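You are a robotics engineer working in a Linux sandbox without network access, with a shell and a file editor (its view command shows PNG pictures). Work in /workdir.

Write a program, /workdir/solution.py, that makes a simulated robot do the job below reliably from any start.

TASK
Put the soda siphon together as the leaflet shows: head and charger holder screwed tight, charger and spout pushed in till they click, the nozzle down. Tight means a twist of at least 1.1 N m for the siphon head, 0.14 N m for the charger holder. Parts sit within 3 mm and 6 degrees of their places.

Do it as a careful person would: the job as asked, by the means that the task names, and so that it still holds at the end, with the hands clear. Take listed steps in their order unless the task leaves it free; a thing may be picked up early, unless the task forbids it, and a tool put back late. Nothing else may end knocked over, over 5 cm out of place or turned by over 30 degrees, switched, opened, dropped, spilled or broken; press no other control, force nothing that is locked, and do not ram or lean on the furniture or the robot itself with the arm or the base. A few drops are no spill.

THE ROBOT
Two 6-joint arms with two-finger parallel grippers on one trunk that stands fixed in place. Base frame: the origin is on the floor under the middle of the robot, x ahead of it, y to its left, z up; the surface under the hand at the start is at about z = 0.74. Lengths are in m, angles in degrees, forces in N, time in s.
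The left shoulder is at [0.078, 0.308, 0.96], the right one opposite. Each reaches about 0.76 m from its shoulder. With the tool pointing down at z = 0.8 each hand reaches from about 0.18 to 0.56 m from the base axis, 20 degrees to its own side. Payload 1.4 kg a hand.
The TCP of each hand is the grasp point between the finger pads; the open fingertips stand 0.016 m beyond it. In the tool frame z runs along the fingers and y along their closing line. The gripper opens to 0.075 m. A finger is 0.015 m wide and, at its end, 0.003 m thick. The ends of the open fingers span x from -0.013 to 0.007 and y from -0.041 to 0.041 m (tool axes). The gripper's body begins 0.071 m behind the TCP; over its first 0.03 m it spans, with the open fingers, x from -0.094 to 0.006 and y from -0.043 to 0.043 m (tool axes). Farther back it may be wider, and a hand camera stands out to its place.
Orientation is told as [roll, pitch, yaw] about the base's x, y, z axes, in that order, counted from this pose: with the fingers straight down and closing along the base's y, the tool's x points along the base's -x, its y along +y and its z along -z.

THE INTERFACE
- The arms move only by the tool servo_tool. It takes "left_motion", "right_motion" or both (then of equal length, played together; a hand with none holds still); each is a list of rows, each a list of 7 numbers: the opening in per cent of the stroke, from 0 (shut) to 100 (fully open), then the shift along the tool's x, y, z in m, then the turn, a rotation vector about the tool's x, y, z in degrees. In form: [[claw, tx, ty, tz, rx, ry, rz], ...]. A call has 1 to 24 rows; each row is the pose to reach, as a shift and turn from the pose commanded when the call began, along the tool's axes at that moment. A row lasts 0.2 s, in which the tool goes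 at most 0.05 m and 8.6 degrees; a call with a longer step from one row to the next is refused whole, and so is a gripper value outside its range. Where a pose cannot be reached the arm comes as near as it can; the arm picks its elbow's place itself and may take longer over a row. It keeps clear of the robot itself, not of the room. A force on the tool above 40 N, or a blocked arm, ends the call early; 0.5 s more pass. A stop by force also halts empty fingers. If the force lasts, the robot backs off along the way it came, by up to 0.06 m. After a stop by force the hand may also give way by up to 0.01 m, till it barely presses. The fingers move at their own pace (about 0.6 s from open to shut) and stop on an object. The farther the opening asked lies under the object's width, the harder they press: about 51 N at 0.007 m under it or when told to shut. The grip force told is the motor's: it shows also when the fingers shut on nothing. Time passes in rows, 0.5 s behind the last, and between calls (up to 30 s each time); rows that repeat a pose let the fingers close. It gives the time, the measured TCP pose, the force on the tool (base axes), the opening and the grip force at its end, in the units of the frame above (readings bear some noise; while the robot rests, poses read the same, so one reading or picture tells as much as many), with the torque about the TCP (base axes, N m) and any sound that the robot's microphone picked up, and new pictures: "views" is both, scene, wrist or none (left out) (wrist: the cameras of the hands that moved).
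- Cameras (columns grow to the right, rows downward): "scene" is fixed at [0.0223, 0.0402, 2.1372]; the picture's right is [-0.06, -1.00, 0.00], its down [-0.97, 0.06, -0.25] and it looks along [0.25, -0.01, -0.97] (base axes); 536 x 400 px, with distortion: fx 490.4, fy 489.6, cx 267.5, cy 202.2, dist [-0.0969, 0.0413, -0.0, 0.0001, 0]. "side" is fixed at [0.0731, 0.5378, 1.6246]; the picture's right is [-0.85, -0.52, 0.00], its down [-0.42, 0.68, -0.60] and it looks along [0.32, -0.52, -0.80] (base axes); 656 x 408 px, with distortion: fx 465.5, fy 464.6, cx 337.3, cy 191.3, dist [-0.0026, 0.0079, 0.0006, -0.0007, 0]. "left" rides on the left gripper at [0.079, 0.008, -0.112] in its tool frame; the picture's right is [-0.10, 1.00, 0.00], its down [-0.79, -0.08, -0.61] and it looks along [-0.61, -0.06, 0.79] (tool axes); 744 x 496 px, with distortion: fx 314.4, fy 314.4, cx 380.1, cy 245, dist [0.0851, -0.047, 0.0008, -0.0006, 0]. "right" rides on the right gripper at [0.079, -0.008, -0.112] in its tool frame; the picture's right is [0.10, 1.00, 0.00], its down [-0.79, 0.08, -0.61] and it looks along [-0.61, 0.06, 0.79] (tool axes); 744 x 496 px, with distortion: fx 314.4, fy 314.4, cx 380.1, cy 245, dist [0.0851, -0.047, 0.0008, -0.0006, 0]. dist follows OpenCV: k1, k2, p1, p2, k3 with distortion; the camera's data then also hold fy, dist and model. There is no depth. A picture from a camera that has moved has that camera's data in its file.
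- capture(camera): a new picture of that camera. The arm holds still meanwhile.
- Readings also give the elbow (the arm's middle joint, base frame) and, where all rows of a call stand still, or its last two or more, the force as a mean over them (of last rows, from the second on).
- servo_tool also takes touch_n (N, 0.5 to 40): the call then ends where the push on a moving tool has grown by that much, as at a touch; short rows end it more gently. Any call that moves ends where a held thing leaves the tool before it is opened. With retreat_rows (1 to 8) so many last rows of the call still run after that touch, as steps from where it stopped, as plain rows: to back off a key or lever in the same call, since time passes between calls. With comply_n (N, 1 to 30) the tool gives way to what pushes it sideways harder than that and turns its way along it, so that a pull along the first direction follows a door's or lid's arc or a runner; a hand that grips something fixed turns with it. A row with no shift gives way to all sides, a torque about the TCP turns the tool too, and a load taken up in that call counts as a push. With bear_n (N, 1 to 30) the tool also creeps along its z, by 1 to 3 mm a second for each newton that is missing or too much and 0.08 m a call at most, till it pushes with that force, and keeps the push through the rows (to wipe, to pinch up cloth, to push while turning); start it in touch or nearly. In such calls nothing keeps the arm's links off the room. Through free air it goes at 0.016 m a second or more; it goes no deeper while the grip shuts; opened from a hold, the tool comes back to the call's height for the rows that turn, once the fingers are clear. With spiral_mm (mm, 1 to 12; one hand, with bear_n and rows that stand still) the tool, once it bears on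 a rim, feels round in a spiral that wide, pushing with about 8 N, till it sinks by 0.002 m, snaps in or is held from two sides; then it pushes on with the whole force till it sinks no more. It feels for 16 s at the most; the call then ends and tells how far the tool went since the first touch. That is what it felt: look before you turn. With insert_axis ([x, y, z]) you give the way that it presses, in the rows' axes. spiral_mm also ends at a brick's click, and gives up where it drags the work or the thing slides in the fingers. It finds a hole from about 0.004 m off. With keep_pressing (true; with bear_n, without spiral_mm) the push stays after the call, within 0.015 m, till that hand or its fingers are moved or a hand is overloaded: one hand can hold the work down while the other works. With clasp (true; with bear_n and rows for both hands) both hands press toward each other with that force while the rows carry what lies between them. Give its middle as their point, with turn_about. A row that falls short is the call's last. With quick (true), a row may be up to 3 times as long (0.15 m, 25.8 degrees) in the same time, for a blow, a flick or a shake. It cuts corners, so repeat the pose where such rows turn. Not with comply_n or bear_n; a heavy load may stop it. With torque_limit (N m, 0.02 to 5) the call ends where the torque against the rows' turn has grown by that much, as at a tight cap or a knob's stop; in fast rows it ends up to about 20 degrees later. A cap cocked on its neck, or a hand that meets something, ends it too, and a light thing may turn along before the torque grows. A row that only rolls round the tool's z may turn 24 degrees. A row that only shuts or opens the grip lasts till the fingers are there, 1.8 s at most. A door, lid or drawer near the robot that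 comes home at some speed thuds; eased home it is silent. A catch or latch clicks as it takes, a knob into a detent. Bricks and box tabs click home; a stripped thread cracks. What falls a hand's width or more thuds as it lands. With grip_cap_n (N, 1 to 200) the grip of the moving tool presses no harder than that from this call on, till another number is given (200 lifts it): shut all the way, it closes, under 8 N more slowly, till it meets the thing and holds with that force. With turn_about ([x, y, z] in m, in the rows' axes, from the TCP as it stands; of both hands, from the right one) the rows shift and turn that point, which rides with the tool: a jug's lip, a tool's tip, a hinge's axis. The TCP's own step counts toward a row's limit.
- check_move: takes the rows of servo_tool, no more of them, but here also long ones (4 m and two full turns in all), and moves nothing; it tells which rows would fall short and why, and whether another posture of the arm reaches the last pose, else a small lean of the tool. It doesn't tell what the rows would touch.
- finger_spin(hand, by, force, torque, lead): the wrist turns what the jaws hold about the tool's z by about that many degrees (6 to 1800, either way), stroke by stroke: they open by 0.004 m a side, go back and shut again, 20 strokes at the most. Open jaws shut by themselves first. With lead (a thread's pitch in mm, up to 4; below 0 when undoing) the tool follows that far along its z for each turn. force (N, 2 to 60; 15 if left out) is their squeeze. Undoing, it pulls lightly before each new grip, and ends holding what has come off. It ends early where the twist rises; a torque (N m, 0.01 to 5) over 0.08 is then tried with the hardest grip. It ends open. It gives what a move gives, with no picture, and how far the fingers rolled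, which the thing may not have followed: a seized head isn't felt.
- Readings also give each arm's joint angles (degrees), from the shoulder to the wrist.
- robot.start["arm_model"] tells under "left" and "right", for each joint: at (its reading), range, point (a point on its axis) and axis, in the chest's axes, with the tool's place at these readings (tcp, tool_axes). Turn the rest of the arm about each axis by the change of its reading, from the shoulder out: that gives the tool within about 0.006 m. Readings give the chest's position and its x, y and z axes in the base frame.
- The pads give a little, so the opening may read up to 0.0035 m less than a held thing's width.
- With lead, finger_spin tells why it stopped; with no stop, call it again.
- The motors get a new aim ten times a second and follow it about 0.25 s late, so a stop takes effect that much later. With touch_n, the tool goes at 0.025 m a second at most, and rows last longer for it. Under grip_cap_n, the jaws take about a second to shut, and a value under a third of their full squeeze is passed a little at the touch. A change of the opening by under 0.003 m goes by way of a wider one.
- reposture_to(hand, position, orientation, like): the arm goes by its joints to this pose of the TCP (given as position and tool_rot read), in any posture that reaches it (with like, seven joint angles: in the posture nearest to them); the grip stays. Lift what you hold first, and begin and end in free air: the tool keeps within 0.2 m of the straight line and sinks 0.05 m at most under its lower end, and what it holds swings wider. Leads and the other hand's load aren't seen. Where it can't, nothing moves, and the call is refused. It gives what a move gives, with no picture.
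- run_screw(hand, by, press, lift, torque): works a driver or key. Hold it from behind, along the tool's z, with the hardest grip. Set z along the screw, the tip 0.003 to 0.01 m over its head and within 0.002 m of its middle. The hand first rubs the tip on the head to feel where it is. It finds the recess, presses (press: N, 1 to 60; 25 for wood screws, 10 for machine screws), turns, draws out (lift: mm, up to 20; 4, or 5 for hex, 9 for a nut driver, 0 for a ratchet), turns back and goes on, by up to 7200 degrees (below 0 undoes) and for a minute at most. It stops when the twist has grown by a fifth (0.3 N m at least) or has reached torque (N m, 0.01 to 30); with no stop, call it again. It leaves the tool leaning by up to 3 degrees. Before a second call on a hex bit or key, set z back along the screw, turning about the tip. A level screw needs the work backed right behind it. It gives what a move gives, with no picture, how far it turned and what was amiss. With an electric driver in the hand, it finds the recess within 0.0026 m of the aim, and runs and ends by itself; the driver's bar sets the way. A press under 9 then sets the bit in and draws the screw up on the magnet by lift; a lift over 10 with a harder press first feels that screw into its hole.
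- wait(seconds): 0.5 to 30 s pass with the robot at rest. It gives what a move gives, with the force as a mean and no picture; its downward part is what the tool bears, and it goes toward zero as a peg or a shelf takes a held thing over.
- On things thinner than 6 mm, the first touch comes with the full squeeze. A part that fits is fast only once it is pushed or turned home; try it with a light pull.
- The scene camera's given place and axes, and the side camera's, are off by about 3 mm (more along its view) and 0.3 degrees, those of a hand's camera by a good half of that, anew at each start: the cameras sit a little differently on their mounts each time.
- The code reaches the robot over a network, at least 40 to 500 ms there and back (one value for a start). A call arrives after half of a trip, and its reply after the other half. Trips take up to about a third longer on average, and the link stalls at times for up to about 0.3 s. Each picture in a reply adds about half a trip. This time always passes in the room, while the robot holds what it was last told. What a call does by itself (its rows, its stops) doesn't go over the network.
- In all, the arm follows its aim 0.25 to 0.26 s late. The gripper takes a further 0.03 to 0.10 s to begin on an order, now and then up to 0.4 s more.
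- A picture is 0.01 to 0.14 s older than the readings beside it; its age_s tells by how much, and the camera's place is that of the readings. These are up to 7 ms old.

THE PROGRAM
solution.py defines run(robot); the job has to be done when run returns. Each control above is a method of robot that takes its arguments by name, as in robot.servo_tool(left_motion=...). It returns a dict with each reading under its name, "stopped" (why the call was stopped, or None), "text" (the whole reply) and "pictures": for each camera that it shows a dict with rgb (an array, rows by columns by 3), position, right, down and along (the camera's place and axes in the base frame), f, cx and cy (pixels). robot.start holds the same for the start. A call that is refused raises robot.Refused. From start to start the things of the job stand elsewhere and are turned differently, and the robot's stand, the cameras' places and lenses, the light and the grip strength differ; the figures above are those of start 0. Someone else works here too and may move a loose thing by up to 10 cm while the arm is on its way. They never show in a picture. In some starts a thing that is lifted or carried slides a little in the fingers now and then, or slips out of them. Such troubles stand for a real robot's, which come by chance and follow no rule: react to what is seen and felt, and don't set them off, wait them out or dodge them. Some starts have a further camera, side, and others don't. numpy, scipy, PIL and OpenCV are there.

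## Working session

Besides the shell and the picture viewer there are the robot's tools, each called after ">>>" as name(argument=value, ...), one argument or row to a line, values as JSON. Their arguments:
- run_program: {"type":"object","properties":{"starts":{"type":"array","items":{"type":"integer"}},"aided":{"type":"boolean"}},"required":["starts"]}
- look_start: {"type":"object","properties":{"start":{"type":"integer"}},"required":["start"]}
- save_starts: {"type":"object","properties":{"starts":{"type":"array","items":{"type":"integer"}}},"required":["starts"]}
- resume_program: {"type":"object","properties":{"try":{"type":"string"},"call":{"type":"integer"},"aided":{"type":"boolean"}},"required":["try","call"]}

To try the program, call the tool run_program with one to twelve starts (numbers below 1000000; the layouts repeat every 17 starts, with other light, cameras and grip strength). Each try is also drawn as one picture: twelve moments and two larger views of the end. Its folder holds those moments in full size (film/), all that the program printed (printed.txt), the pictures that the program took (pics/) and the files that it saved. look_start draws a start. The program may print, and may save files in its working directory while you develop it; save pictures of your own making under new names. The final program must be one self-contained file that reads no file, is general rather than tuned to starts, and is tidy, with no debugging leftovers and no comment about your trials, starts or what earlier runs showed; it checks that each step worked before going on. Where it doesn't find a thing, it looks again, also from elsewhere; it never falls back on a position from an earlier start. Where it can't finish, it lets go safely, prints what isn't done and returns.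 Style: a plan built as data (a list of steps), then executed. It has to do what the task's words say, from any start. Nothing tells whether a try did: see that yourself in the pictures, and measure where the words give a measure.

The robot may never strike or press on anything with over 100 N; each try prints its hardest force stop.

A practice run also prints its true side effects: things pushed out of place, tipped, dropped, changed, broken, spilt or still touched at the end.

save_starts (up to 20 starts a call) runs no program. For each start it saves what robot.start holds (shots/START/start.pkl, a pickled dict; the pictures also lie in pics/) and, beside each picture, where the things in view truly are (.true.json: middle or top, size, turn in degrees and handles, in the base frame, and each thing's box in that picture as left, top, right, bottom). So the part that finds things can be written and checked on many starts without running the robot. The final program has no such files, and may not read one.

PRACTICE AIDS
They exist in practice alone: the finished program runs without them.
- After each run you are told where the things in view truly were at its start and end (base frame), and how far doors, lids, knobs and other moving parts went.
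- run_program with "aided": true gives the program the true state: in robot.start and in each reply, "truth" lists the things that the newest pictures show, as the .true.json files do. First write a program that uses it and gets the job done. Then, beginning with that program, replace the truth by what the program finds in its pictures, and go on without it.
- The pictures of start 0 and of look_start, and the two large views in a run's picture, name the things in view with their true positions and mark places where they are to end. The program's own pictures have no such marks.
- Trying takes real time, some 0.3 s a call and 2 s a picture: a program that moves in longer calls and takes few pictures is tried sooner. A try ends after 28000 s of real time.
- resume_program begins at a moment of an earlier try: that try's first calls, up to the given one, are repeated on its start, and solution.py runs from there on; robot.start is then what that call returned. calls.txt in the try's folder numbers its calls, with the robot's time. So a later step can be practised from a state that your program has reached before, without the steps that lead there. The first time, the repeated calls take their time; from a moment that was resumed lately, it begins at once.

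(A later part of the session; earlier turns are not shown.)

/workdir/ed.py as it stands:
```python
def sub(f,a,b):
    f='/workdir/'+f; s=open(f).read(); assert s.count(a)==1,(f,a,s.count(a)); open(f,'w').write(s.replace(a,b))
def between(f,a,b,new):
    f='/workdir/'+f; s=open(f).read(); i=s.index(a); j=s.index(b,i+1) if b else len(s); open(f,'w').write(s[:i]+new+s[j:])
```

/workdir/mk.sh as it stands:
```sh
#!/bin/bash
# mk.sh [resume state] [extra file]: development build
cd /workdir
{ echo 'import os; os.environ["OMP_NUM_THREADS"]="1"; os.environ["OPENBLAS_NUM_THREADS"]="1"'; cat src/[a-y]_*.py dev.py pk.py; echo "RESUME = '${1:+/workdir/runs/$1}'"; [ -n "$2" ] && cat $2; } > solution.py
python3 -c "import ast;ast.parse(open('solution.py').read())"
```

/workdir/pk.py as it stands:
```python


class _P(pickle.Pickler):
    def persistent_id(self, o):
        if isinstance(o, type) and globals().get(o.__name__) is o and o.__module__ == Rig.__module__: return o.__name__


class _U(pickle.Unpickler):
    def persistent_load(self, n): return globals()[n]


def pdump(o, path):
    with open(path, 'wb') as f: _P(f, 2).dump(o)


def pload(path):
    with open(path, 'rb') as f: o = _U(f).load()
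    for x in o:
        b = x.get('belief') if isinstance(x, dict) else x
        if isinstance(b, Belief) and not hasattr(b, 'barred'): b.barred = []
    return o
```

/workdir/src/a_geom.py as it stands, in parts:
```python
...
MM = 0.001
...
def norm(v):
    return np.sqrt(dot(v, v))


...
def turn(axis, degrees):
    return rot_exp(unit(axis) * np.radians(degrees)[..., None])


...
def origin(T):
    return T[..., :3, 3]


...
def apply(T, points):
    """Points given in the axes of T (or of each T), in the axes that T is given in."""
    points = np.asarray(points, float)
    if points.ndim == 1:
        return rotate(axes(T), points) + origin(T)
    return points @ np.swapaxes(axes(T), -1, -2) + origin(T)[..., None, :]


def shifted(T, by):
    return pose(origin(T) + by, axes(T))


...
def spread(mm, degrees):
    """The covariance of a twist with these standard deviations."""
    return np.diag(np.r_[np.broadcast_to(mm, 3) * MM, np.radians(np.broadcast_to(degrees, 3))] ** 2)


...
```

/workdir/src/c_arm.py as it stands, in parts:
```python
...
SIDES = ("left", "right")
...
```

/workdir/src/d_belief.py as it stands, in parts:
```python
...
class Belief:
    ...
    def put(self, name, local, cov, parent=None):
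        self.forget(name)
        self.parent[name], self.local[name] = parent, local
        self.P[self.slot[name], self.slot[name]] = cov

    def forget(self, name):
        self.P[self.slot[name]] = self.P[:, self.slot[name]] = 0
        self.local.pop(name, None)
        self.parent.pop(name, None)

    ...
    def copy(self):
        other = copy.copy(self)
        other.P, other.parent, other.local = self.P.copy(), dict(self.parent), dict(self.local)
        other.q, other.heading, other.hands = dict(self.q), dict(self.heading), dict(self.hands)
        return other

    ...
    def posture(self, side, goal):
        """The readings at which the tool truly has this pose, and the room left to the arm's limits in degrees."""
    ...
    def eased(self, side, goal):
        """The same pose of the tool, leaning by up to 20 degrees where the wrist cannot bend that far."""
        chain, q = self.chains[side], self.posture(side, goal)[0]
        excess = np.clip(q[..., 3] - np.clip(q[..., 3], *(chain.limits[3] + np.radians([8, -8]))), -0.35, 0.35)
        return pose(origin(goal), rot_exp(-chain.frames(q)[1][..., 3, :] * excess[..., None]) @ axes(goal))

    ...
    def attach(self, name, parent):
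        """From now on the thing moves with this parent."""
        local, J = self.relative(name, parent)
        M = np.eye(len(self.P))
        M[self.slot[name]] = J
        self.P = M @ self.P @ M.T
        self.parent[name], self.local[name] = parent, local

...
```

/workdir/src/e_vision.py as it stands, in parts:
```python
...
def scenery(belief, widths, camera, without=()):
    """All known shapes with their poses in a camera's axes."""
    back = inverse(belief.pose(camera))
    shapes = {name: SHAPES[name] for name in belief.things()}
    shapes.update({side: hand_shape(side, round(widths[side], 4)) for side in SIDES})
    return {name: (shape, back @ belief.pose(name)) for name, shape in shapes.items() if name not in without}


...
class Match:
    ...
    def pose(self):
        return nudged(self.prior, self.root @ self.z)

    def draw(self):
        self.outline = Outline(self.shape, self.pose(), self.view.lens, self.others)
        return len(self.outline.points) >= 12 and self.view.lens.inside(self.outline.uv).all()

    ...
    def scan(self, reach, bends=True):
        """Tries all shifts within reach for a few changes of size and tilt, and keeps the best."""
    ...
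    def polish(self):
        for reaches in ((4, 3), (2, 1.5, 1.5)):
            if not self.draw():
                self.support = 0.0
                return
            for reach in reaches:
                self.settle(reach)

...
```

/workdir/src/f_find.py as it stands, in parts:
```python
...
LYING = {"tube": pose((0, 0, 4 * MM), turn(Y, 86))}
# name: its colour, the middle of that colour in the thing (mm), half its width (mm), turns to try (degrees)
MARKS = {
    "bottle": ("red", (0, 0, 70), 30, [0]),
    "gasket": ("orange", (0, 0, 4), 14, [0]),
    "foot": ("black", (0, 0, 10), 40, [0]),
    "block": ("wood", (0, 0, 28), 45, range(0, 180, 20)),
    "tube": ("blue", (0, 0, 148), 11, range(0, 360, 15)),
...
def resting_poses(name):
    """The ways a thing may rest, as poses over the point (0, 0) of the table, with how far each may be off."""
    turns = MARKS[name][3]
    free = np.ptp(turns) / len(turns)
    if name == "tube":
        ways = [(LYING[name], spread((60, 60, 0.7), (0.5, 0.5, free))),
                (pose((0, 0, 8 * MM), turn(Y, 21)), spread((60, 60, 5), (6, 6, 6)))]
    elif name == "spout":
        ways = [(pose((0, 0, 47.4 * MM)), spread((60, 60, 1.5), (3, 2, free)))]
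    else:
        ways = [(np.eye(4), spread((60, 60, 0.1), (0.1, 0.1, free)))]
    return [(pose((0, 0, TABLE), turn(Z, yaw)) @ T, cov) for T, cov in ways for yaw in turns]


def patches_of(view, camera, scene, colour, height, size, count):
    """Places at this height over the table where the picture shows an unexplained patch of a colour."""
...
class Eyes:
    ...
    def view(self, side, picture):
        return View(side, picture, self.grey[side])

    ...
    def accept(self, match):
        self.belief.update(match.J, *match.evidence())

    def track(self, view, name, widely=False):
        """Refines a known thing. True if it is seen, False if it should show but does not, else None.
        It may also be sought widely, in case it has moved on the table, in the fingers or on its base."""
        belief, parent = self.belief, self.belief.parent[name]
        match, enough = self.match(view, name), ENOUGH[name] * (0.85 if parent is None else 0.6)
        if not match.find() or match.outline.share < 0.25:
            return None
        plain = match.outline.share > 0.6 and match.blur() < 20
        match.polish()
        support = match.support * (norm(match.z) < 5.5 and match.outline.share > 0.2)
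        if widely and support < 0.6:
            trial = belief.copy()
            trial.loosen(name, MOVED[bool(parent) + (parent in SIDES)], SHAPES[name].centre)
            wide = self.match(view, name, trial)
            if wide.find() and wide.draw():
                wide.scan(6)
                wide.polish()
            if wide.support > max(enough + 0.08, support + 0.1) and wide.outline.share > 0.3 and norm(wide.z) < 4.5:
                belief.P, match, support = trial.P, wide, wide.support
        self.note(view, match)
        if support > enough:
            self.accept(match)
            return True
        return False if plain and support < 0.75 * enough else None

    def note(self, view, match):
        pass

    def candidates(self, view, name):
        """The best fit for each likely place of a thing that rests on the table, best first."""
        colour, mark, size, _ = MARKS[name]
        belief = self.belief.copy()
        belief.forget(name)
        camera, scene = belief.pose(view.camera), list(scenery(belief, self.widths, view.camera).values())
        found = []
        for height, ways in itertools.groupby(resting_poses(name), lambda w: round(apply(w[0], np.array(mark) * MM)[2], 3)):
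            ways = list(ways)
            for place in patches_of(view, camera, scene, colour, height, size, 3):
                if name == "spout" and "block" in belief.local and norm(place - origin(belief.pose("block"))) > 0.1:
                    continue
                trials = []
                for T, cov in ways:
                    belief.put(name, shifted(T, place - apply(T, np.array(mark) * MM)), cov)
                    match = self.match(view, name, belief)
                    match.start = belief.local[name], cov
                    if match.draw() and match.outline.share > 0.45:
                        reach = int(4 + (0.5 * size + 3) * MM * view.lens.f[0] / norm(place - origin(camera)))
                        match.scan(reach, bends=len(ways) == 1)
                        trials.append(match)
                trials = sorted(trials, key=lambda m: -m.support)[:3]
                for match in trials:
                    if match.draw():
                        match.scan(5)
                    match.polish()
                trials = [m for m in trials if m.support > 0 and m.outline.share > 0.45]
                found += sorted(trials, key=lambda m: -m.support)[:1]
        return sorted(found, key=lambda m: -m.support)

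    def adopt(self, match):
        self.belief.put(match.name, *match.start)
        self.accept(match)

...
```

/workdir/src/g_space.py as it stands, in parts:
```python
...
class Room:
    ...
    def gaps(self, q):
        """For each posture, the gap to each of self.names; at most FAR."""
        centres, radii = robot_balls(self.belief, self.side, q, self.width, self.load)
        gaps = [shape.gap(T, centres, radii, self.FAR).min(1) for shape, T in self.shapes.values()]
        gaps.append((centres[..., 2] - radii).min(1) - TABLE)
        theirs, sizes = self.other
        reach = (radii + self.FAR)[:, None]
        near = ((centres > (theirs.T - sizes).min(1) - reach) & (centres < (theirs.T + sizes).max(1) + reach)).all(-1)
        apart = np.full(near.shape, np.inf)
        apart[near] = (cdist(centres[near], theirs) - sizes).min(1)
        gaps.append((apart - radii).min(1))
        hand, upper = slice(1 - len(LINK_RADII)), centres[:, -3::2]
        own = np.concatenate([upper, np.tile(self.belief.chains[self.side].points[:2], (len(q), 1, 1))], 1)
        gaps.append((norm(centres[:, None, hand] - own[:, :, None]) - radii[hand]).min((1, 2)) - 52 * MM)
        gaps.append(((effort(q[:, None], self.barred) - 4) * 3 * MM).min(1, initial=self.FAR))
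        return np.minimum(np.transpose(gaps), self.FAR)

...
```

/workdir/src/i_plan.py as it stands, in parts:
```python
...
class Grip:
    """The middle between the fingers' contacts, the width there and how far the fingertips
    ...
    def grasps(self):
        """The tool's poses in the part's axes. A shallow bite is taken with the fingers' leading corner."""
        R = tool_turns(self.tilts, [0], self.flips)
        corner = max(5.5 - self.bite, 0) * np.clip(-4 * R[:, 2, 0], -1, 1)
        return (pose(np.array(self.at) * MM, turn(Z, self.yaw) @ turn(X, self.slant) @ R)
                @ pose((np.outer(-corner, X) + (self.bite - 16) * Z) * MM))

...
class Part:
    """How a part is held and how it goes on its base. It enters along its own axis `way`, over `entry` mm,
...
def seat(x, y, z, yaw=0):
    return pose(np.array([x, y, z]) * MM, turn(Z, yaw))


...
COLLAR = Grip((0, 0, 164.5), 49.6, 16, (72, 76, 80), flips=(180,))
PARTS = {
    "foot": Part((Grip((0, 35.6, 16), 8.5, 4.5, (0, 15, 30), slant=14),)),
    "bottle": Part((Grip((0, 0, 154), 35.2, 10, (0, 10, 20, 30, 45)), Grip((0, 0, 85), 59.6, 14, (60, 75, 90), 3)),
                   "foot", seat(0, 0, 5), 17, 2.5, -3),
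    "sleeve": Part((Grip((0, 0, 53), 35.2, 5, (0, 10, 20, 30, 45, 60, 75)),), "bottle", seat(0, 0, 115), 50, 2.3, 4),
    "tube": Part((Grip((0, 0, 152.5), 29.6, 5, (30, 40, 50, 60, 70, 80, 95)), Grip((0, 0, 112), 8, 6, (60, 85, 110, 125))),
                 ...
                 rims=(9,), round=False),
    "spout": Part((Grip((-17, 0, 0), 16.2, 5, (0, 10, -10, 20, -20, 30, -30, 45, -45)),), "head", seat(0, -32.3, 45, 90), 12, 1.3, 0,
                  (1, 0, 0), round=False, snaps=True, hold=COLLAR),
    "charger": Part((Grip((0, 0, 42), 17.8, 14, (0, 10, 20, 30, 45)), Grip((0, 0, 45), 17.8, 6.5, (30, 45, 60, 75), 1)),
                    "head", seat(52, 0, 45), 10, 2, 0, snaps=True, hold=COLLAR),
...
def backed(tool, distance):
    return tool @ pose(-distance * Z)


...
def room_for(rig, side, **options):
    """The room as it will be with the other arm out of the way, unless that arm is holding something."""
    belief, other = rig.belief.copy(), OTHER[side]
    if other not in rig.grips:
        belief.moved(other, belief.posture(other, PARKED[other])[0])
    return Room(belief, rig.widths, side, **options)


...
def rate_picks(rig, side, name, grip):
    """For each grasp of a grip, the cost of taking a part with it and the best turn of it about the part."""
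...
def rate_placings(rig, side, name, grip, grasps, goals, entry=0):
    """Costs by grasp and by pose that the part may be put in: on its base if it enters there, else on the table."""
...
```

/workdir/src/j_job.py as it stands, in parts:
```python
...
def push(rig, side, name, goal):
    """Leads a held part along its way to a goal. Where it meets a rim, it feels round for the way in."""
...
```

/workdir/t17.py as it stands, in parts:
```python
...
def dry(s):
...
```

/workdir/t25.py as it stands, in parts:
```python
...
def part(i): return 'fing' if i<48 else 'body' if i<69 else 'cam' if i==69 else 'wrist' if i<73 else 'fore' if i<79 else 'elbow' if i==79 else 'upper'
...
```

```bash
cd /workdir && cat > /tmp/e3.py <<'E'
from ed import *
sub('src/g_space.py','- 52 * MM','- 47 * MM')
between('src/i_plan.py','    "spout": Part(','    "charger": Part(','''    "spout": Part((Grip((-17, 0, 0), 16.2, 5, (0, 10, 20, 30, 45)), Grip((-22, 0, 0), 16.2, 5, (0, -7, -14, -21, -30), 1)),
                  "head", seat(0, -32.3, 45, 90), 12, 1.3, 0, (1, 0, 0), round=False, snaps=True, hold=COLLAR),
''')
between('src/f_find.py','    def candidates(','    def adopt(','''    def guesses(self, view, name, belief):
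        """For each likely place of a thing: how many pixels it may be off, and the ways that it may rest there."""
        colour, mark, size, _ = MARKS[name]
        if name == "spout" and "block" in belief.local:
            for hole in IN_BLOCK:
                yield 6, [(hole, spread((1.5, 1.5, 1), (3, 2, 6)), "block")]
        camera, scene = belief.pose(view.camera), list(scenery(belief, self.widths, view.camera).values())
        for height, ways in itertools.groupby(resting_poses(name), lambda w: round(apply(w[0], np.array(mark) * MM)[2], 3)):
            ways = list(ways)
            for place in patches_of(view, camera, scene, colour, height, size, 3):
                yield (int(4 + (0.5 * size + 3) * MM * view.lens.f[0] / norm(place - origin(camera))),
                       [(shifted(T, place - apply(T, np.array(mark) * MM)), cov, None) for T, cov in ways])

    def candidates(self, view, name):
        """The best fit for each likely place of a thing, best first."""
        belief, found = self.belief.copy(), []
        belief.forget(name)
        for reach, ways in list(self.guesses(view, name, belief)):
            trials = []
            for way in ways:
                belief.put(name, *way)
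                match = self.match(view, name, belief)
                match.start = way
                if match.draw() and match.outline.share > 0.45:
                    match.scan(reach, bends=len(ways) == 1)
                    trials.append(match)
            trials = sorted(trials, key=lambda m: -m.support)[:3]
            for match in trials:
                if match.draw():
                    match.scan(5)
                match.polish()
            trials = [m for m in trials if m.support > 0 and m.outline.share > 0.45]
            found += sorted(trials, key=lambda m: -m.support)[:1]
        return sorted(found, key=lambda m: -m.support)

''')
sub('src/f_find.py','''        self.accept(match)

    def track_all''','''        self.accept(match)
        if self.belief.parent[match.name] == "block":
            self.belief.attach(match.name, None)

    def track_all''')
sub('src/f_find.py','''# name: its colour''','''IN_BLOCK = pose(R=turn(Z, [0, 180])) @ pose(np.array([50.2, 18, 47]) * MM, turn(Z, 90))
# name: its colour''')
sub('src/f_find.py','''        ways = [(pose((0, 0, 47.4 * MM)), spread((60, 60, 1.5), (3, 2, free)))]
''','''        ways = []
''')
E
PYTHONPATH=. python3 /tmp/e3.py; (python3 t17.py 11 3 13 > o1.txt 2>&1;python3 t4.py 1 2 3 4  >> o1.txt 2>&1 & python3 t4.py 5 6 7 8 9 10 11 12 > o2.txt 2>&1; wait); sleep 25; cat o1.txt o2.txt| cut -c1-250
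```

```text
11 spot 29,3 mv foot r0.9>29,3 | bott l-0:0 slee l10:1 tube r-70:3 gask l-0:0 head r20:1 H0.0@-120/76 S[150, 180, 210, 230, 90, 120] yaw -27 H0.5@-117/72 (inf) NOPLACE spou r-0:inf char r20:1 hold r30:2 S[160]  6s
 3 spot 34,-10 mv foot l0.9>34,-10 | bott r-0:0 slee r-10:1 (inf) mv tube r3.0>22,16 tube r-70:3 gask l20:1 head r10:1 H1.3@-120/76 S[170, 200, 230, 80, 110, 140] yaw -33 H0.5@-123/72 spou r-0:2 char r20:1 hold r-45:3 S[200]  6s
13 spot 27,-5 | bott l-0:0 slee r10:1 tube r-60:3 gask r-0:0 head r10:1 H0.2@-121/76 S[155, 185, 215, 225, 95, 125] yaw -37 H0.5@-127/72 spou r10:1 char r-20:2 hold r-30:8 S[225]  3s
1 9s shift [-10.17  10.53] 1.1 foot 0.2 bott 1.1 slee 0.9 tube 0.5 gask 1.1 head 1.0 spou 0.7 char 0.4 hold 1.1 bloc 0.5 leaf 5.2
2 11s shift [9.89 3.98] 0.2 foot 1.4 bott 0.3 slee 1.2 tube 1.0 gask 1.6 head 1.5 spou 1.0 char 0.4 hold 1.1 bloc 0.3 leaf 5.4
3 8s shift [4.03 1.84] -0.0 foot 0.5 bott 0.7 slee 1.0 tube 0.5 gask 1.2 head 0.6 spou 1.2 char 1.6 hold 0.1 bloc 0.6 leaf 5.2
4 8s shift [-18.68   4.42] -0.2 foot 0.4 bott 1.5 slee 0.8 tube 2.9 gask 1.4 head 0.4 spou 1.8 char 0.4 hold 1.3 bloc 1.1 leaf 7.1
5 8s shift [10.33 -2.7 ] -0.5 foot 0.4 bott 1.5 slee 0.4 tube 0.5 gask 1.7 head 1.0 spou 0.8 char 0.6 hold 0.8 bloc 0.4 leaf 1.3
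6 9s shift [-5.11 -0.34] -0.1 foot 0.7 bott 1.7 slee 2.1 tube 0.9 gask 2.5 head 2.4 spou 1.7 char 3.3 hold 1.1 bloc 0.7 leaf 4.2
7 8s shift [-0.54 -5.14] -0.6 foot 1.9 bott 1.4 slee 1.5 tube 1.0 gask 1.0 head 1.0 spou 2.4 char 1.6 hold 1.5 bloc 1.2 leaf 1.7
8 8s shift [-3.81 -3.47] -0.5 foot 0.7 bott 2.1 slee 1.2 tube 0.2 gask 1.3 head 1.3 spou 0.9 char 1.1 hold 1.1 bloc 1.4 leaf 5.7
9 9s shift [-11.63 -14.54] -1.2 foot 0.3 bott 1.3 slee 0.8 tube 1.3 gask 0.2 head 1.2 spou 1.0 char 1.4 hold 1.5 bloc 0.7
10 13s shift [ 2.58 -7.25] -0.7 foot 0.2 bott 1.4 slee 1.3 tube 0.5 gask 1.7 head 1.3 spou 0.4 char 1.7 hold 1.3 bloc 0.5 leaf 3.5
11 17s shift [-5.47 -0.69] -0.5 foot 0.8 bott 1.5 slee 1.1 tube 0.5 gask 1.0 head 1.1 spou 0.6 char 1.2 hold 1.2 bloc 0.2 leaf 9.0
12 13s shift [ 2.09 -1.82] -0.2 foot 0.3 bott 1.8 slee 1.0 tube 1.3 gask 1.2 head 2.0 spou 0.9 char 0.2 hold 1.2 bloc 0.7 leaf 5.7
```

```bash
cd /workdir && cat > t35.py <<'E'
import t17
from t17 import *
def dbg(rig,name,goals,entry=0,sides=SIDES):
    if name==N and entry:
        b=rig.belief; part=PARTS[name]
        for grip in part.grips:
            pk=rate_picks(rig,'right',name,grip)[0]; pl=rate_placings(rig,'right',name,grip,grip.grasps(),goals,entry)
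            room=room_for(rig,'right',width=(grip.width+12)*MM,without=[name])
            for g,a,c,(t,f) in zip(grip.grasps(),pk,pl,itertools.product(grip.tilts,grip.flips)):
                tool=goals[c.argmin()]@g; q,free=b.posture('right',np.array([tool,b.eased('right',backed(tool,.04))])); gp=room.gaps(q).min(0)
                if free.min()>-5: print(grip.at,t,f,f'pick {a:.1f} place {c.min():.1f}',free.round(),{k:round(v*1000) for k,v in zip(room.names,gp) if v<0.02})
    return ch0(rig,name,goals,entry,sides)
ch0=choose; t17.choose=dbg; N=sys.argv[2]; dry(int(sys.argv[1]))
E
python3 t35.py 11 spout
```

```text
(-17, 0, 0) 0 0 pick inf place 1.6 [12. 10.] {'head': 8}
(-17, 0, 0) 10 0 pick inf place 0.3 [25. 17.] {'head': 9}
(-17, 0, 0) 20 0 pick inf place 0.7 [38. 30.] {'head': 10}
(-17, 0, 0) 30 0 pick inf place 1.0 [51. 43.] {'head': 11}
(-17, 0, 0) 45 0 pick inf place 1.5 [43. 45.] {'head': 11}
(-22, 0, 0) 0 0 pick inf place 0.9 [13.  9.] {'head': 11}
(-22, 0, 0) -7 0 pick inf place 8.6 [ 4. 13.] {'head': 10, 'arm': 14}
11 spot 29,3 mv foot r0.9>29,3 | bott l-0:0 slee l10:1 tube r-70:3 gask l-0:0 head r20:1 H0.0@-120/76 S[150, 180, 210, 230, 90, 120] yaw -27 H0.5@-117/72 (inf) NOPLACE spou r-0:inf char r20:1 hold r30:2 S[160]  7s
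```

```bash
cd /workdir
./mk.sh
```

```text
(no output)
```

>>> run_program(
  starts=[0,2,5,13],
  aided=true,
)

```text
start 0: the program ran to its end; ended at 1024 s after 502 calls; force stops 0; side effects: siphon head is still touched; siphon charger is still touched; picture: runs/027_start0/film.png
truly, at the start (base frame, m): siphon foot middle [0.489, -0.088, 0.751], turned 30.0 degrees; siphon bottle middle [0.423, 0.121, 0.822], turned 33.0 degrees; neck sleeve middle [0.487, 0.026, 0.768], turned -180.0 degrees; riser tube middle [0.552, 0.033, 0.75], turned -172.0 degrees; head gasket middle [0.537, 0.142, 0.743], turned 130.0 degrees; siphon head middle [0.352, -0.027, 0.774], turned 160.0 degrees; siphon spout middle [0.319, -0.327, 0.778], turned -104.0 degrees; soda charger middle [0.485, -0.351, 0.772], turned 150.0 degrees; charger holder middle [0.517, -0.209, 0.777], turned -31.0 degrees; ice block middle [0.31, 0.47, 0.757], turned -96.0 degrees; drying block middle [0.329, -0.278, 0.76], turned -104.0 degrees; ice block middle [0.31, 0.53, 0.757], turned -82.0 degrees; ice dish middle [0.31, 0.5, 0.744], turned -90.0 degrees; gold strainer lid middle [0.415, 0.43, 0.764], turned -90.0 degrees; gold shaker tin middle [0.415, 0.535, 0.795], turned -90.0 degrees; gold shaker cap middle [0.51, 0.43, 0.751], turned -90.0 degrees
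truly, at the end (base frame, m): siphon foot middle [0.31, -0.129, 0.751], turned -131.0 degrees; siphon bottle middle [0.31, -0.13, 0.827], turned 72.0 degrees; neck sleeve middle [0.311, -0.131, 0.888], turned 160.0 degrees; riser tube middle [0.311, -0.131, 0.851], turned 7.0 degrees; head gasket middle [0.311, -0.131, 0.924], turned -4.0 degrees; siphon head middle [0.334, -0.135, 0.933], turned -45.0 degrees; siphon spout middle [0.276, -0.166, 0.933], turned -45.0 degrees; soda charger middle [0.347, -0.167, 0.994], turned 82.0 degrees; charger holder middle [0.517, -0.209, 0.777], turned -31.0 degrees; drying block middle [0.331, -0.279, 0.76], turned -103.0 degrees; leaflet middle [0.691, -0.024, 0.873], turned -90.0 degrees
#87 the sleeve is not where it was
#440 the charger does not go in
#454 the charger does not go in
#466 the charger does not go in
#479 the charger does not go in
#490 the charger does not go in
#502 the charger does not go in
FAILED 10 fit ['charger']

start 2: the program ran to its end; ended at 619 s after 316 calls; force stops 0; side effects: siphon bottle is still touched; picture: runs/027_start2/film.png
truly, at the start (base frame, m): siphon foot middle [0.394, 0.05, 0.751], turned 170.0 degrees; siphon bottle middle [0.31, -0.058, 0.822], turned -79.0 degrees; neck sleeve middle [0.278, -0.142, 0.768], turned 81.0 degrees; riser tube middle [0.257, -0.264, 0.75], turned -25.0 degrees; head gasket middle [0.334, 0.186, 0.743], turned 144.0 degrees; siphon head middle [0.577, -0.432, 0.774], turned -59.0 degrees; siphon spout middle [0.447, -0.257, 0.778], turned -60.0 degrees; soda charger middle [0.433, -0.103, 0.772], turned -167.0 degrees; charger holder middle [0.365, -0.344, 0.777], turned -28.0 degrees; drying block middle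 [0.42, -0.215, 0.76], turned -60.0 degrees; leaflet middle [0.639, -0.12, 0.873], turned -91.0 degrees; gold strainer lid middle [0.365, 0.38, 0.764], turned -90.0 degrees; ice block middle [0.26, 0.42, 0.757], turned -96.0 degrees; gold shaker cap middle [0.46, 0.38, 0.751], turned -90.0 degrees
truly, at the end (base frame, m): siphon foot middle [0.27, 0.043, 0.751], turned 144.0 degrees; siphon bottle middle [0.27, 0.043, 0.828], turned 82.0 degrees; neck sleeve middle [0.27, 0.043, 0.888], turned -122.0 degrees; riser tube middle [0.27, 0.043, 0.852], turned -141.0 degrees; head gasket middle [0.27, 0.043, 0.925], turned 59.0 degrees; siphon head middle [0.28, 0.022, 0.941], turned -100.0 degrees; siphon spout middle [0.447, -0.257, 0.778], turned -60.0 degrees; soda charger middle [0.433, -0.103, 0.772], turned -167.0 degrees; charger holder middle [0.365, -0.344, 0.777], turned -28.0 degrees; drying block middle [0.42, -0.215, 0.76], turned -60.0 degrees; gold strainer lid middle [0.365, 0.38, 0.764], turned -90.0 degrees; ice block middle [0.26, 0.42, 0.757], turned -96.0 degrees; leaflet middle [0.639, -0.12, 0.873], turned -91.0 degrees; gold shaker cap middle [0.46, 0.38, 0.751], turned -90.0 degrees; ice dish middle [0.26, 0.45, 0.744], turned -90.0 degrees; ice block middle [0.26, 0.48, 0.757], turned -82.0 degrees
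#209 the head does not go in
#259 the fingers did not close on the head
#270 the fingers did not close on the head
#281 the fingers did not close on the head
#292 the fingers did not close on the head
#303 the fingers did not close on the head
#316 the fingers did not close on the head
FAILED 7 screw ['head']

start 5: the program ran to its end; ended at 311 s after 156 calls; force stops 0; side effects: none; picture: runs/027_start5/film.png
truly, at the start (base frame, m): siphon foot middle [0.409, 0.031, 0.751], turned -72.0 degrees; siphon bottle middle [0.534, 0.123, 0.822], turned 100.0 degrees; neck sleeve middle [0.36, -0.153, 0.768], turned -111.0 degrees; riser tube middle [0.274, -0.19, 0.75], turned -162.0 degrees; head gasket middle [0.29, 0.146, 0.743], turned -115.0 degrees; siphon head middle [0.277, -0.017, 0.774], turned 13.0 degrees; siphon spout middle [0.342, -0.32, 0.778], turned -90.0 degrees; soda charger middle [0.306, -0.136, 0.772], turned 157.0 degrees; charger holder middle [0.258, -0.379, 0.777], turned 77.0 degrees; drying block middle [0.34, -0.27, 0.76], turned -90.0 degrees; gold strainer lid middle [0.365, 0.43, 0.764], turned -90.0 degrees; ice block middle [0.26, 0.47, 0.757], turned -96.0 degrees; gold shaker tin middle [0.365, 0.535, 0.795], turned -90.0 degrees; ice dish middle [0.26, 0.5, 0.744], turned -90.0 degrees; ice block middle [0.26, 0.53, 0.757], turned -82.0 degrees; gold shaker cap middle [0.46, 0.43, 0.751], turned -90.0 degrees
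truly, at the end (base frame, m): siphon foot middle [0.316, -0.029, 0.751], turned 178.0 degrees; siphon bottle middle [0.316, -0.03, 0.827], turned 107.0 degrees; neck sleeve middle [0.36, -0.153, 0.768], turned -111.0 degrees; riser tube middle [0.274, -0.19, 0.75], turned -162.0 degrees; head gasket middle [0.29, 0.146, 0.743], turned -115.0 degrees; siphon head middle [0.46, -0.088, 0.774], turned -59.0 degrees; siphon spout middle [0.342, -0.32, 0.778], turned -90.0 degrees; soda charger middle [0.306, -0.136, 0.772], turned 157.0 degrees; charger holder middle [0.258, -0.379, 0.777], turned 77.0 degrees; drying block middle [0.34, -0.27, 0.76], turned -90.0 degrees; leaflet middle [0.638, -0.19, 0.873], turned -93.0 degrees; ice block middle [0.26, 0.47, 0.757], turned -96.0 degrees; gold strainer lid middle [0.365, 0.43, 0.764], turned -90.0 degrees; ice dish middle [0.26, 0.5, 0.744], turned -90.0 degrees; gold shaker tin middle [0.365, 0.535, 0.795], turned -90.0 degrees; ice block middle [0.26, 0.53, 0.757], turned -82.0 degrees
#96 the sleeve is not where it was
#108 the sleeve is not where it was
#120 the sleeve is not where it was
#132 the sleeve is not where it was
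#144 the sleeve is not where it was
#156 the sleeve is not where it was
FAILED 3 fit ['sleeve']

start 13: the program ran to its end; ended at 1170 s after 546 calls; force stops 0; side effects: none; picture: runs/027_start13/film.png
truly, at the start (base frame, m): siphon foot middle [0.273, -0.053, 0.751], turned -178.0 degrees; siphon bottle middle [0.332, 0.1, 0.822], turned -17.0 degrees; neck sleeve middle [0.254, 0.093, 0.768], turned 16.0 degrees; riser tube middle [0.422, -0.013, 0.75], turned 7.0 degrees; head gasket middle [0.427, -0.11, 0.743], turned 165.0 degrees; siphon head middle [0.417, -0.4, 0.774], turned -160.0 degrees; siphon spout middle [0.327, -0.285, 0.778], turned -63.0 degrees; soda charger middle [0.2, -0.3, 0.772], turned -37.0 degrees; charger holder middle [0.185, -0.235, 0.777], turned -86.0 degrees; drying block middle [0.302, -0.241, 0.76], turned -63.0 degrees; leaflet middle [0.586, -0.058, 0.873], turned -93.0 degrees; garnish tin middle [0.195, -0.59, 0.752], turned -90.0 degrees
truly, at the end (base frame, m): siphon foot middle [0.271, -0.045, 0.751], turned 168.0 degrees; siphon bottle middle [0.271, -0.044, 0.827], turned -99.0 degrees; neck sleeve middle [0.271, -0.044, 0.888], turned 155.0 degrees; riser tube middle [0.271, -0.044, 0.851], turned 157.0 degrees; head gasket middle [0.271, -0.044, 0.924], turned -31.0 degrees; siphon head middle [0.295, -0.044, 0.932], turned -34.0 degrees; siphon spout middle [0.244, -0.085, 0.933], turned -34.0 degrees; charger holder middle [0.314, -0.073, 0.977], turned -162.0 degrees; drying block middle [0.305, -0.243, 0.76], turned -62.0 degrees; gold strainer lid middle [0.315, 0.43, 0.764], turned -90.0 degrees; gold shaker tin middle [0.315, 0.535, 0.795], turned -90.0 degrees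; gold shaker cap middle [0.41, 0.43, 0.751], turned -90.0 degrees; garnish tin middle [0.195, -0.59, 0.752], turned -90.0 degrees; syrup flask middle [0.265, -0.676, 0.751], turned -93.0 degrees; gin flask middle [0.125, -0.674, 0.751], turned -86.0 degrees
#393 the charger does not go in
```

View /workdir/runs/027_start13/film.png

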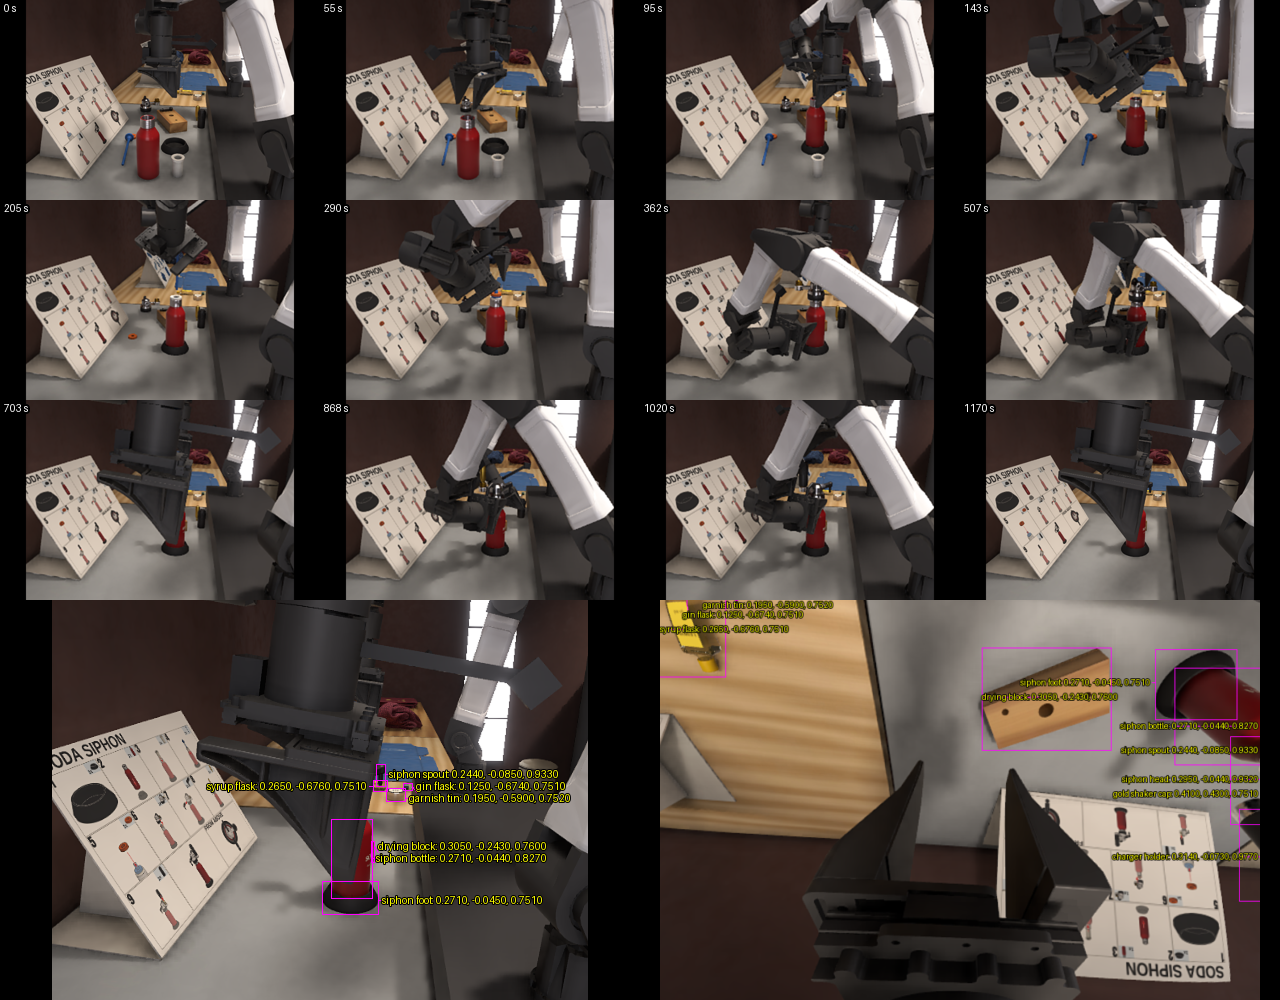

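```bash
cd /workdir; for s in 13 0; do grep "PUSH\|WIND\|^== \|^!!" runs/027_start$s/log.txt | cut -c1-130 | head -62; done
```

```text
== step 0 survey [] after call 0 real 0s cpu 0
== step 1 place_foot [] after call 20 real 51s cpu 16
== step 2 fit ['bottle'] after call 20 real 51s cpu 16
   PUSH bottle calls 1 miss [ 1.4 -0.   0.9] to seat [ 1.4 -0.   8.9]
   PUSH bottle calls 1 miss [ 0.3 -0.3  3.6] to seat [ 0.3 -0.3  0.6]
== step 3 fit ['sleeve'] after call 51 real 110s cpu 24
   PUSH sleeve calls 1 miss [ 0.6  0.3 -0.1] to seat [-0.6 -0.2 40.9]
   PUSH sleeve calls 1 miss [0.6 0.  0.5] to seat [-0.6  0.1  4.5]
== step 4 fit ['tube'] after call 85 real 178s cpu 30
   PUSH tube calls 1 miss [1.3 0.2 1.1] to seat [ -1.1  -0.8 142.1]
   PUSH tube calls 2 miss [ 0.8  0.3 -0.7] to seat [-0.5 -0.7  8.3]
== step 5 fit ['gasket'] after call 115 real 245s cpu 39
   PUSH gasket calls 1 miss [-0.6  0.6  1. ] to seat [0.7 0.4 8. ]
   PUSH gasket calls 1 miss [0.2 0.7 0.6] to seat [ 0.6 -0.4  1.1]
== step 6 fit ['head'] after call 146 real 302s cpu 44
   PUSH head calls 1 miss [-0.3 -0.5  0.6] to seat [ 0.4  0.4 13.6]
   PUSH head calls 1 miss [-0.3 -1.7  1.2] to seat [0.6 1.6 1.2]
   PUSH head calls 1 miss [-0.2 -0.6  1.8] to seat [0.3 0.6 0.8]
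== step 7 screw ['head'] after call 176 real 365s cpu 53
   WIND head plan 150 went 149 twist 0.11 friction 0.10 short 0.7 (-152.0, 0.905, 0)
   WIND head plan 185 went 184 twist 0.09 friction 0.10 short -0.5 (24.0, 0.904, 0)
   WIND head plan 180 went 179 twist 0.12 friction 0.10 short -1.7 (-155.0, 0.902, 0)
   WIND head plan 180 went 179 twist 0.13 friction 0.10 short -2.9 (26.0, 0.901, 0)
   WIND head plan 180 went 179 twist 0.15 friction 0.08 short -4.5 (-152.0, 0.899, 1)
   WIND head plan 185 went 184 twist 0.24 friction 0.09 short -5.9 (24.0, 0.898, 0)
   WIND head plan 180 went 3 twist 1.53 friction 0.09 short -7.5 (4.0, 0.898, 1)
== step 8 swivel [] after call 310 real 956s cpu 77
   WIND head plan 40 went 39 twist 0.04 friction 0.10 short -7.9 (-34.0, 0.898, 1)
== step 9 fit ['spout'] after call 326 real 991s cpu 81
   PUSH spout calls 1 miss [-0.   0.6 -1.1] to seat [-2.5  0.4 -1.1]
== step 10 fit ['charger'] after call 366 real 1087s cpu 87
   PUSH charger calls 5 miss [0.3 1.1 4.2] to seat [-0.3  1.   5.2]
!! TROUBLE after call 393: the charger does not go in < fit insert enter push
   PUSH charger calls 3 miss [-1.4  3.6  3. ] to seat [-3.2  2.2  4.1]
== step 11 fit ['holder'] after call 413 real 1233s cpu 92
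   PUSH holder calls 1 miss [ 0.7 -0.1 -0.9] to seat [ 0.6  0.3 53.1]
   PUSH holder calls 1 miss [0.4 0.2 1.7] to seat [0.3 0.4 0.7]
== step 12 screw ['holder'] after call 448 real 1337s cpu 96
   WIND holder plan 225 went 225 twist 0.05 friction 0.08 short 0.3 (-26.0, 0.945, 1)
   WIND holder plan 230 went 230 twist 0.04 friction 0.07 short -1.0 (104.0, 0.944, 0)
   WIND holder plan 230 went 230 twist 0.03 friction 0.08 short -2.2 (-126.0, 0.942, 0)
   WIND holder plan 230 went 230 twist 0.01 friction 0.08 short -3.5 (5.0, 0.941, 0)
   WIND holder plan 230 went 167 twist 0.53 friction 0.09 short -4.7 (-162.0, 0.94, 0)
== step 13 stand_clear [] after call 540 real 1747s cpu 105
== end after call 546 real 1755s
== step 0 survey [] after call 0 real 0s cpu 1
== step 1 place_foot [] after call 20 real 45s cpu 12
== step 2 fit ['bottle'] after call 39 real 76s cpu 14
   PUSH bottle calls 1 miss [ 1.  -1.6  3.7] to seat [-1.8 -0.6 11.7]
   PUSH bottle calls 1 miss [-1.3  0.   3.4] to seat [0.4 1.3 0.4]
== step 3 fit ['sleeve'] after call 81 real 154s cpu 26
!! TROUBLE after call 87: the sleeve is not where it was < fit take grasp
   PUSH sleeve calls 1 miss [0.6 0.3 0. ] to seat [-0.3  0.6 41. ]
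   PUSH sleeve calls 1 miss [-0.8 -1.   0. ] to seat [ 1.  -0.8  4. ]
== step 4 fit ['tube'] after call 118 real 224s cpu 35
   PUSH tube calls 1 miss [ 1.4 -1.5  0.3] to seat [  1.5   1.4 141.3]
   PUSH tube calls 2 miss [ 1.2 -1.   3.7] to seat [ 1.   1.3 12.7]
== step 5 fit ['gasket'] after call 151 real 308s cpu 50
   PUSH gasket calls 1 miss [-1.2  0.2 -2.6] to seat [ 0.5 -1.1  4.4]
   PUSH gasket calls 1 miss [-0.1  0.2 -0.8] to seat [-0.1 -0.2 -0.3]
== step 6 fit ['head'] after call 189 real 375s cpu 55
   PUSH head calls 1 miss [ 0.3  0.2 -1.2] to seat [-0.2  0.3 11.8]
   PUSH head calls 1 miss [-0.   1.1  1.7] to seat [-1.1 -0.1  1.7]
   PUSH head calls 1 miss [-0.2  0.8  1.8] to seat [-0.8 -0.2  0.8]
== step 7 screw ['head'] after call 225 real 452s cpu 64
   WIND head plan 80 went 79 twist 0.09 friction 0.11 short 0.5 (-171.0, 0.906, 0)
   WIND head plan 180 went 179 twist 0.12 friction 0.10 short -0.1 (10.0, 0.905, 0)
   WIND head plan 180 went 179 twist 0.12 friction 0.09 short -1.2 (-169.0, 0.903, 0)
   WIND head plan 180 went 179 twist 0.15 friction 0.09 short -2.9 (12.0, 0.902, 0)
   WIND head plan 180 went 179 twist 0.16 friction 0.07 short -4.1 (-167.0, 0.9, 0)
   WIND head plan 185 went 184 twist 0.13 friction 0.09 short -5.9 (9.0, 0.899, 0)
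   WIND head plan 180 went 83 twist 1.56 friction 0.08 short -7.3 (-86.0, 0.898, 0)
== step 8 swivel [] after call 351 real 1047s cpu 86
   WIND head plan -42 went -41 twist 0.00 friction 0.08 short -8.6 (-45.0, 0.897, 1)
== step 9 fit ['spout'] after call 367 real 1080s cpu 89
   PUSH spout calls 3 miss [ 0.1 -0.  -0.7] to seat [-3.  -0.1 -0.7]
== step 10 fit ['charger'] after call 411 real 1192s cpu 95
   PUSH charger calls 5 miss [0.7 0.5 4.4] to seat [0.2 0.8 5.4]
!! TROUBLE after call 440: the charger does not go in < fit insert enter push
   PUSH charger calls 5 miss [ 0.7 -0.3  4.8] to seat [0.7 0.2 5.8]
!! TROUBLE after call 454: the charger does not go in < fit insert enter push
   PUSH charger calls 5 miss [0.4 0.2 4.7] to seat [0.2 0.5 5.7]
!! TROUBLE after call 466: the charger does not go in < fit insert enter push
   PUSH charger calls 5 miss [0.4 0.7 4.4] to seat [-0.2  0.7  5.4]
!! TROUBLE after call 479: the charger does not go in < fit insert enter push
   PUSH charger calls 5 miss [1.6 0.7 4.3] to seat [0.7 1.6 5.3]
!! TROUBLE after call 490: the charger does not go in < fit insert enter push
   PUSH charger calls 5 miss [1.6 0.4 4.3] to seat [0.9 1.4 5.3]
!! TROUBLE after call 502: the charger does not go in < fit insert enter push
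== FAILED
```

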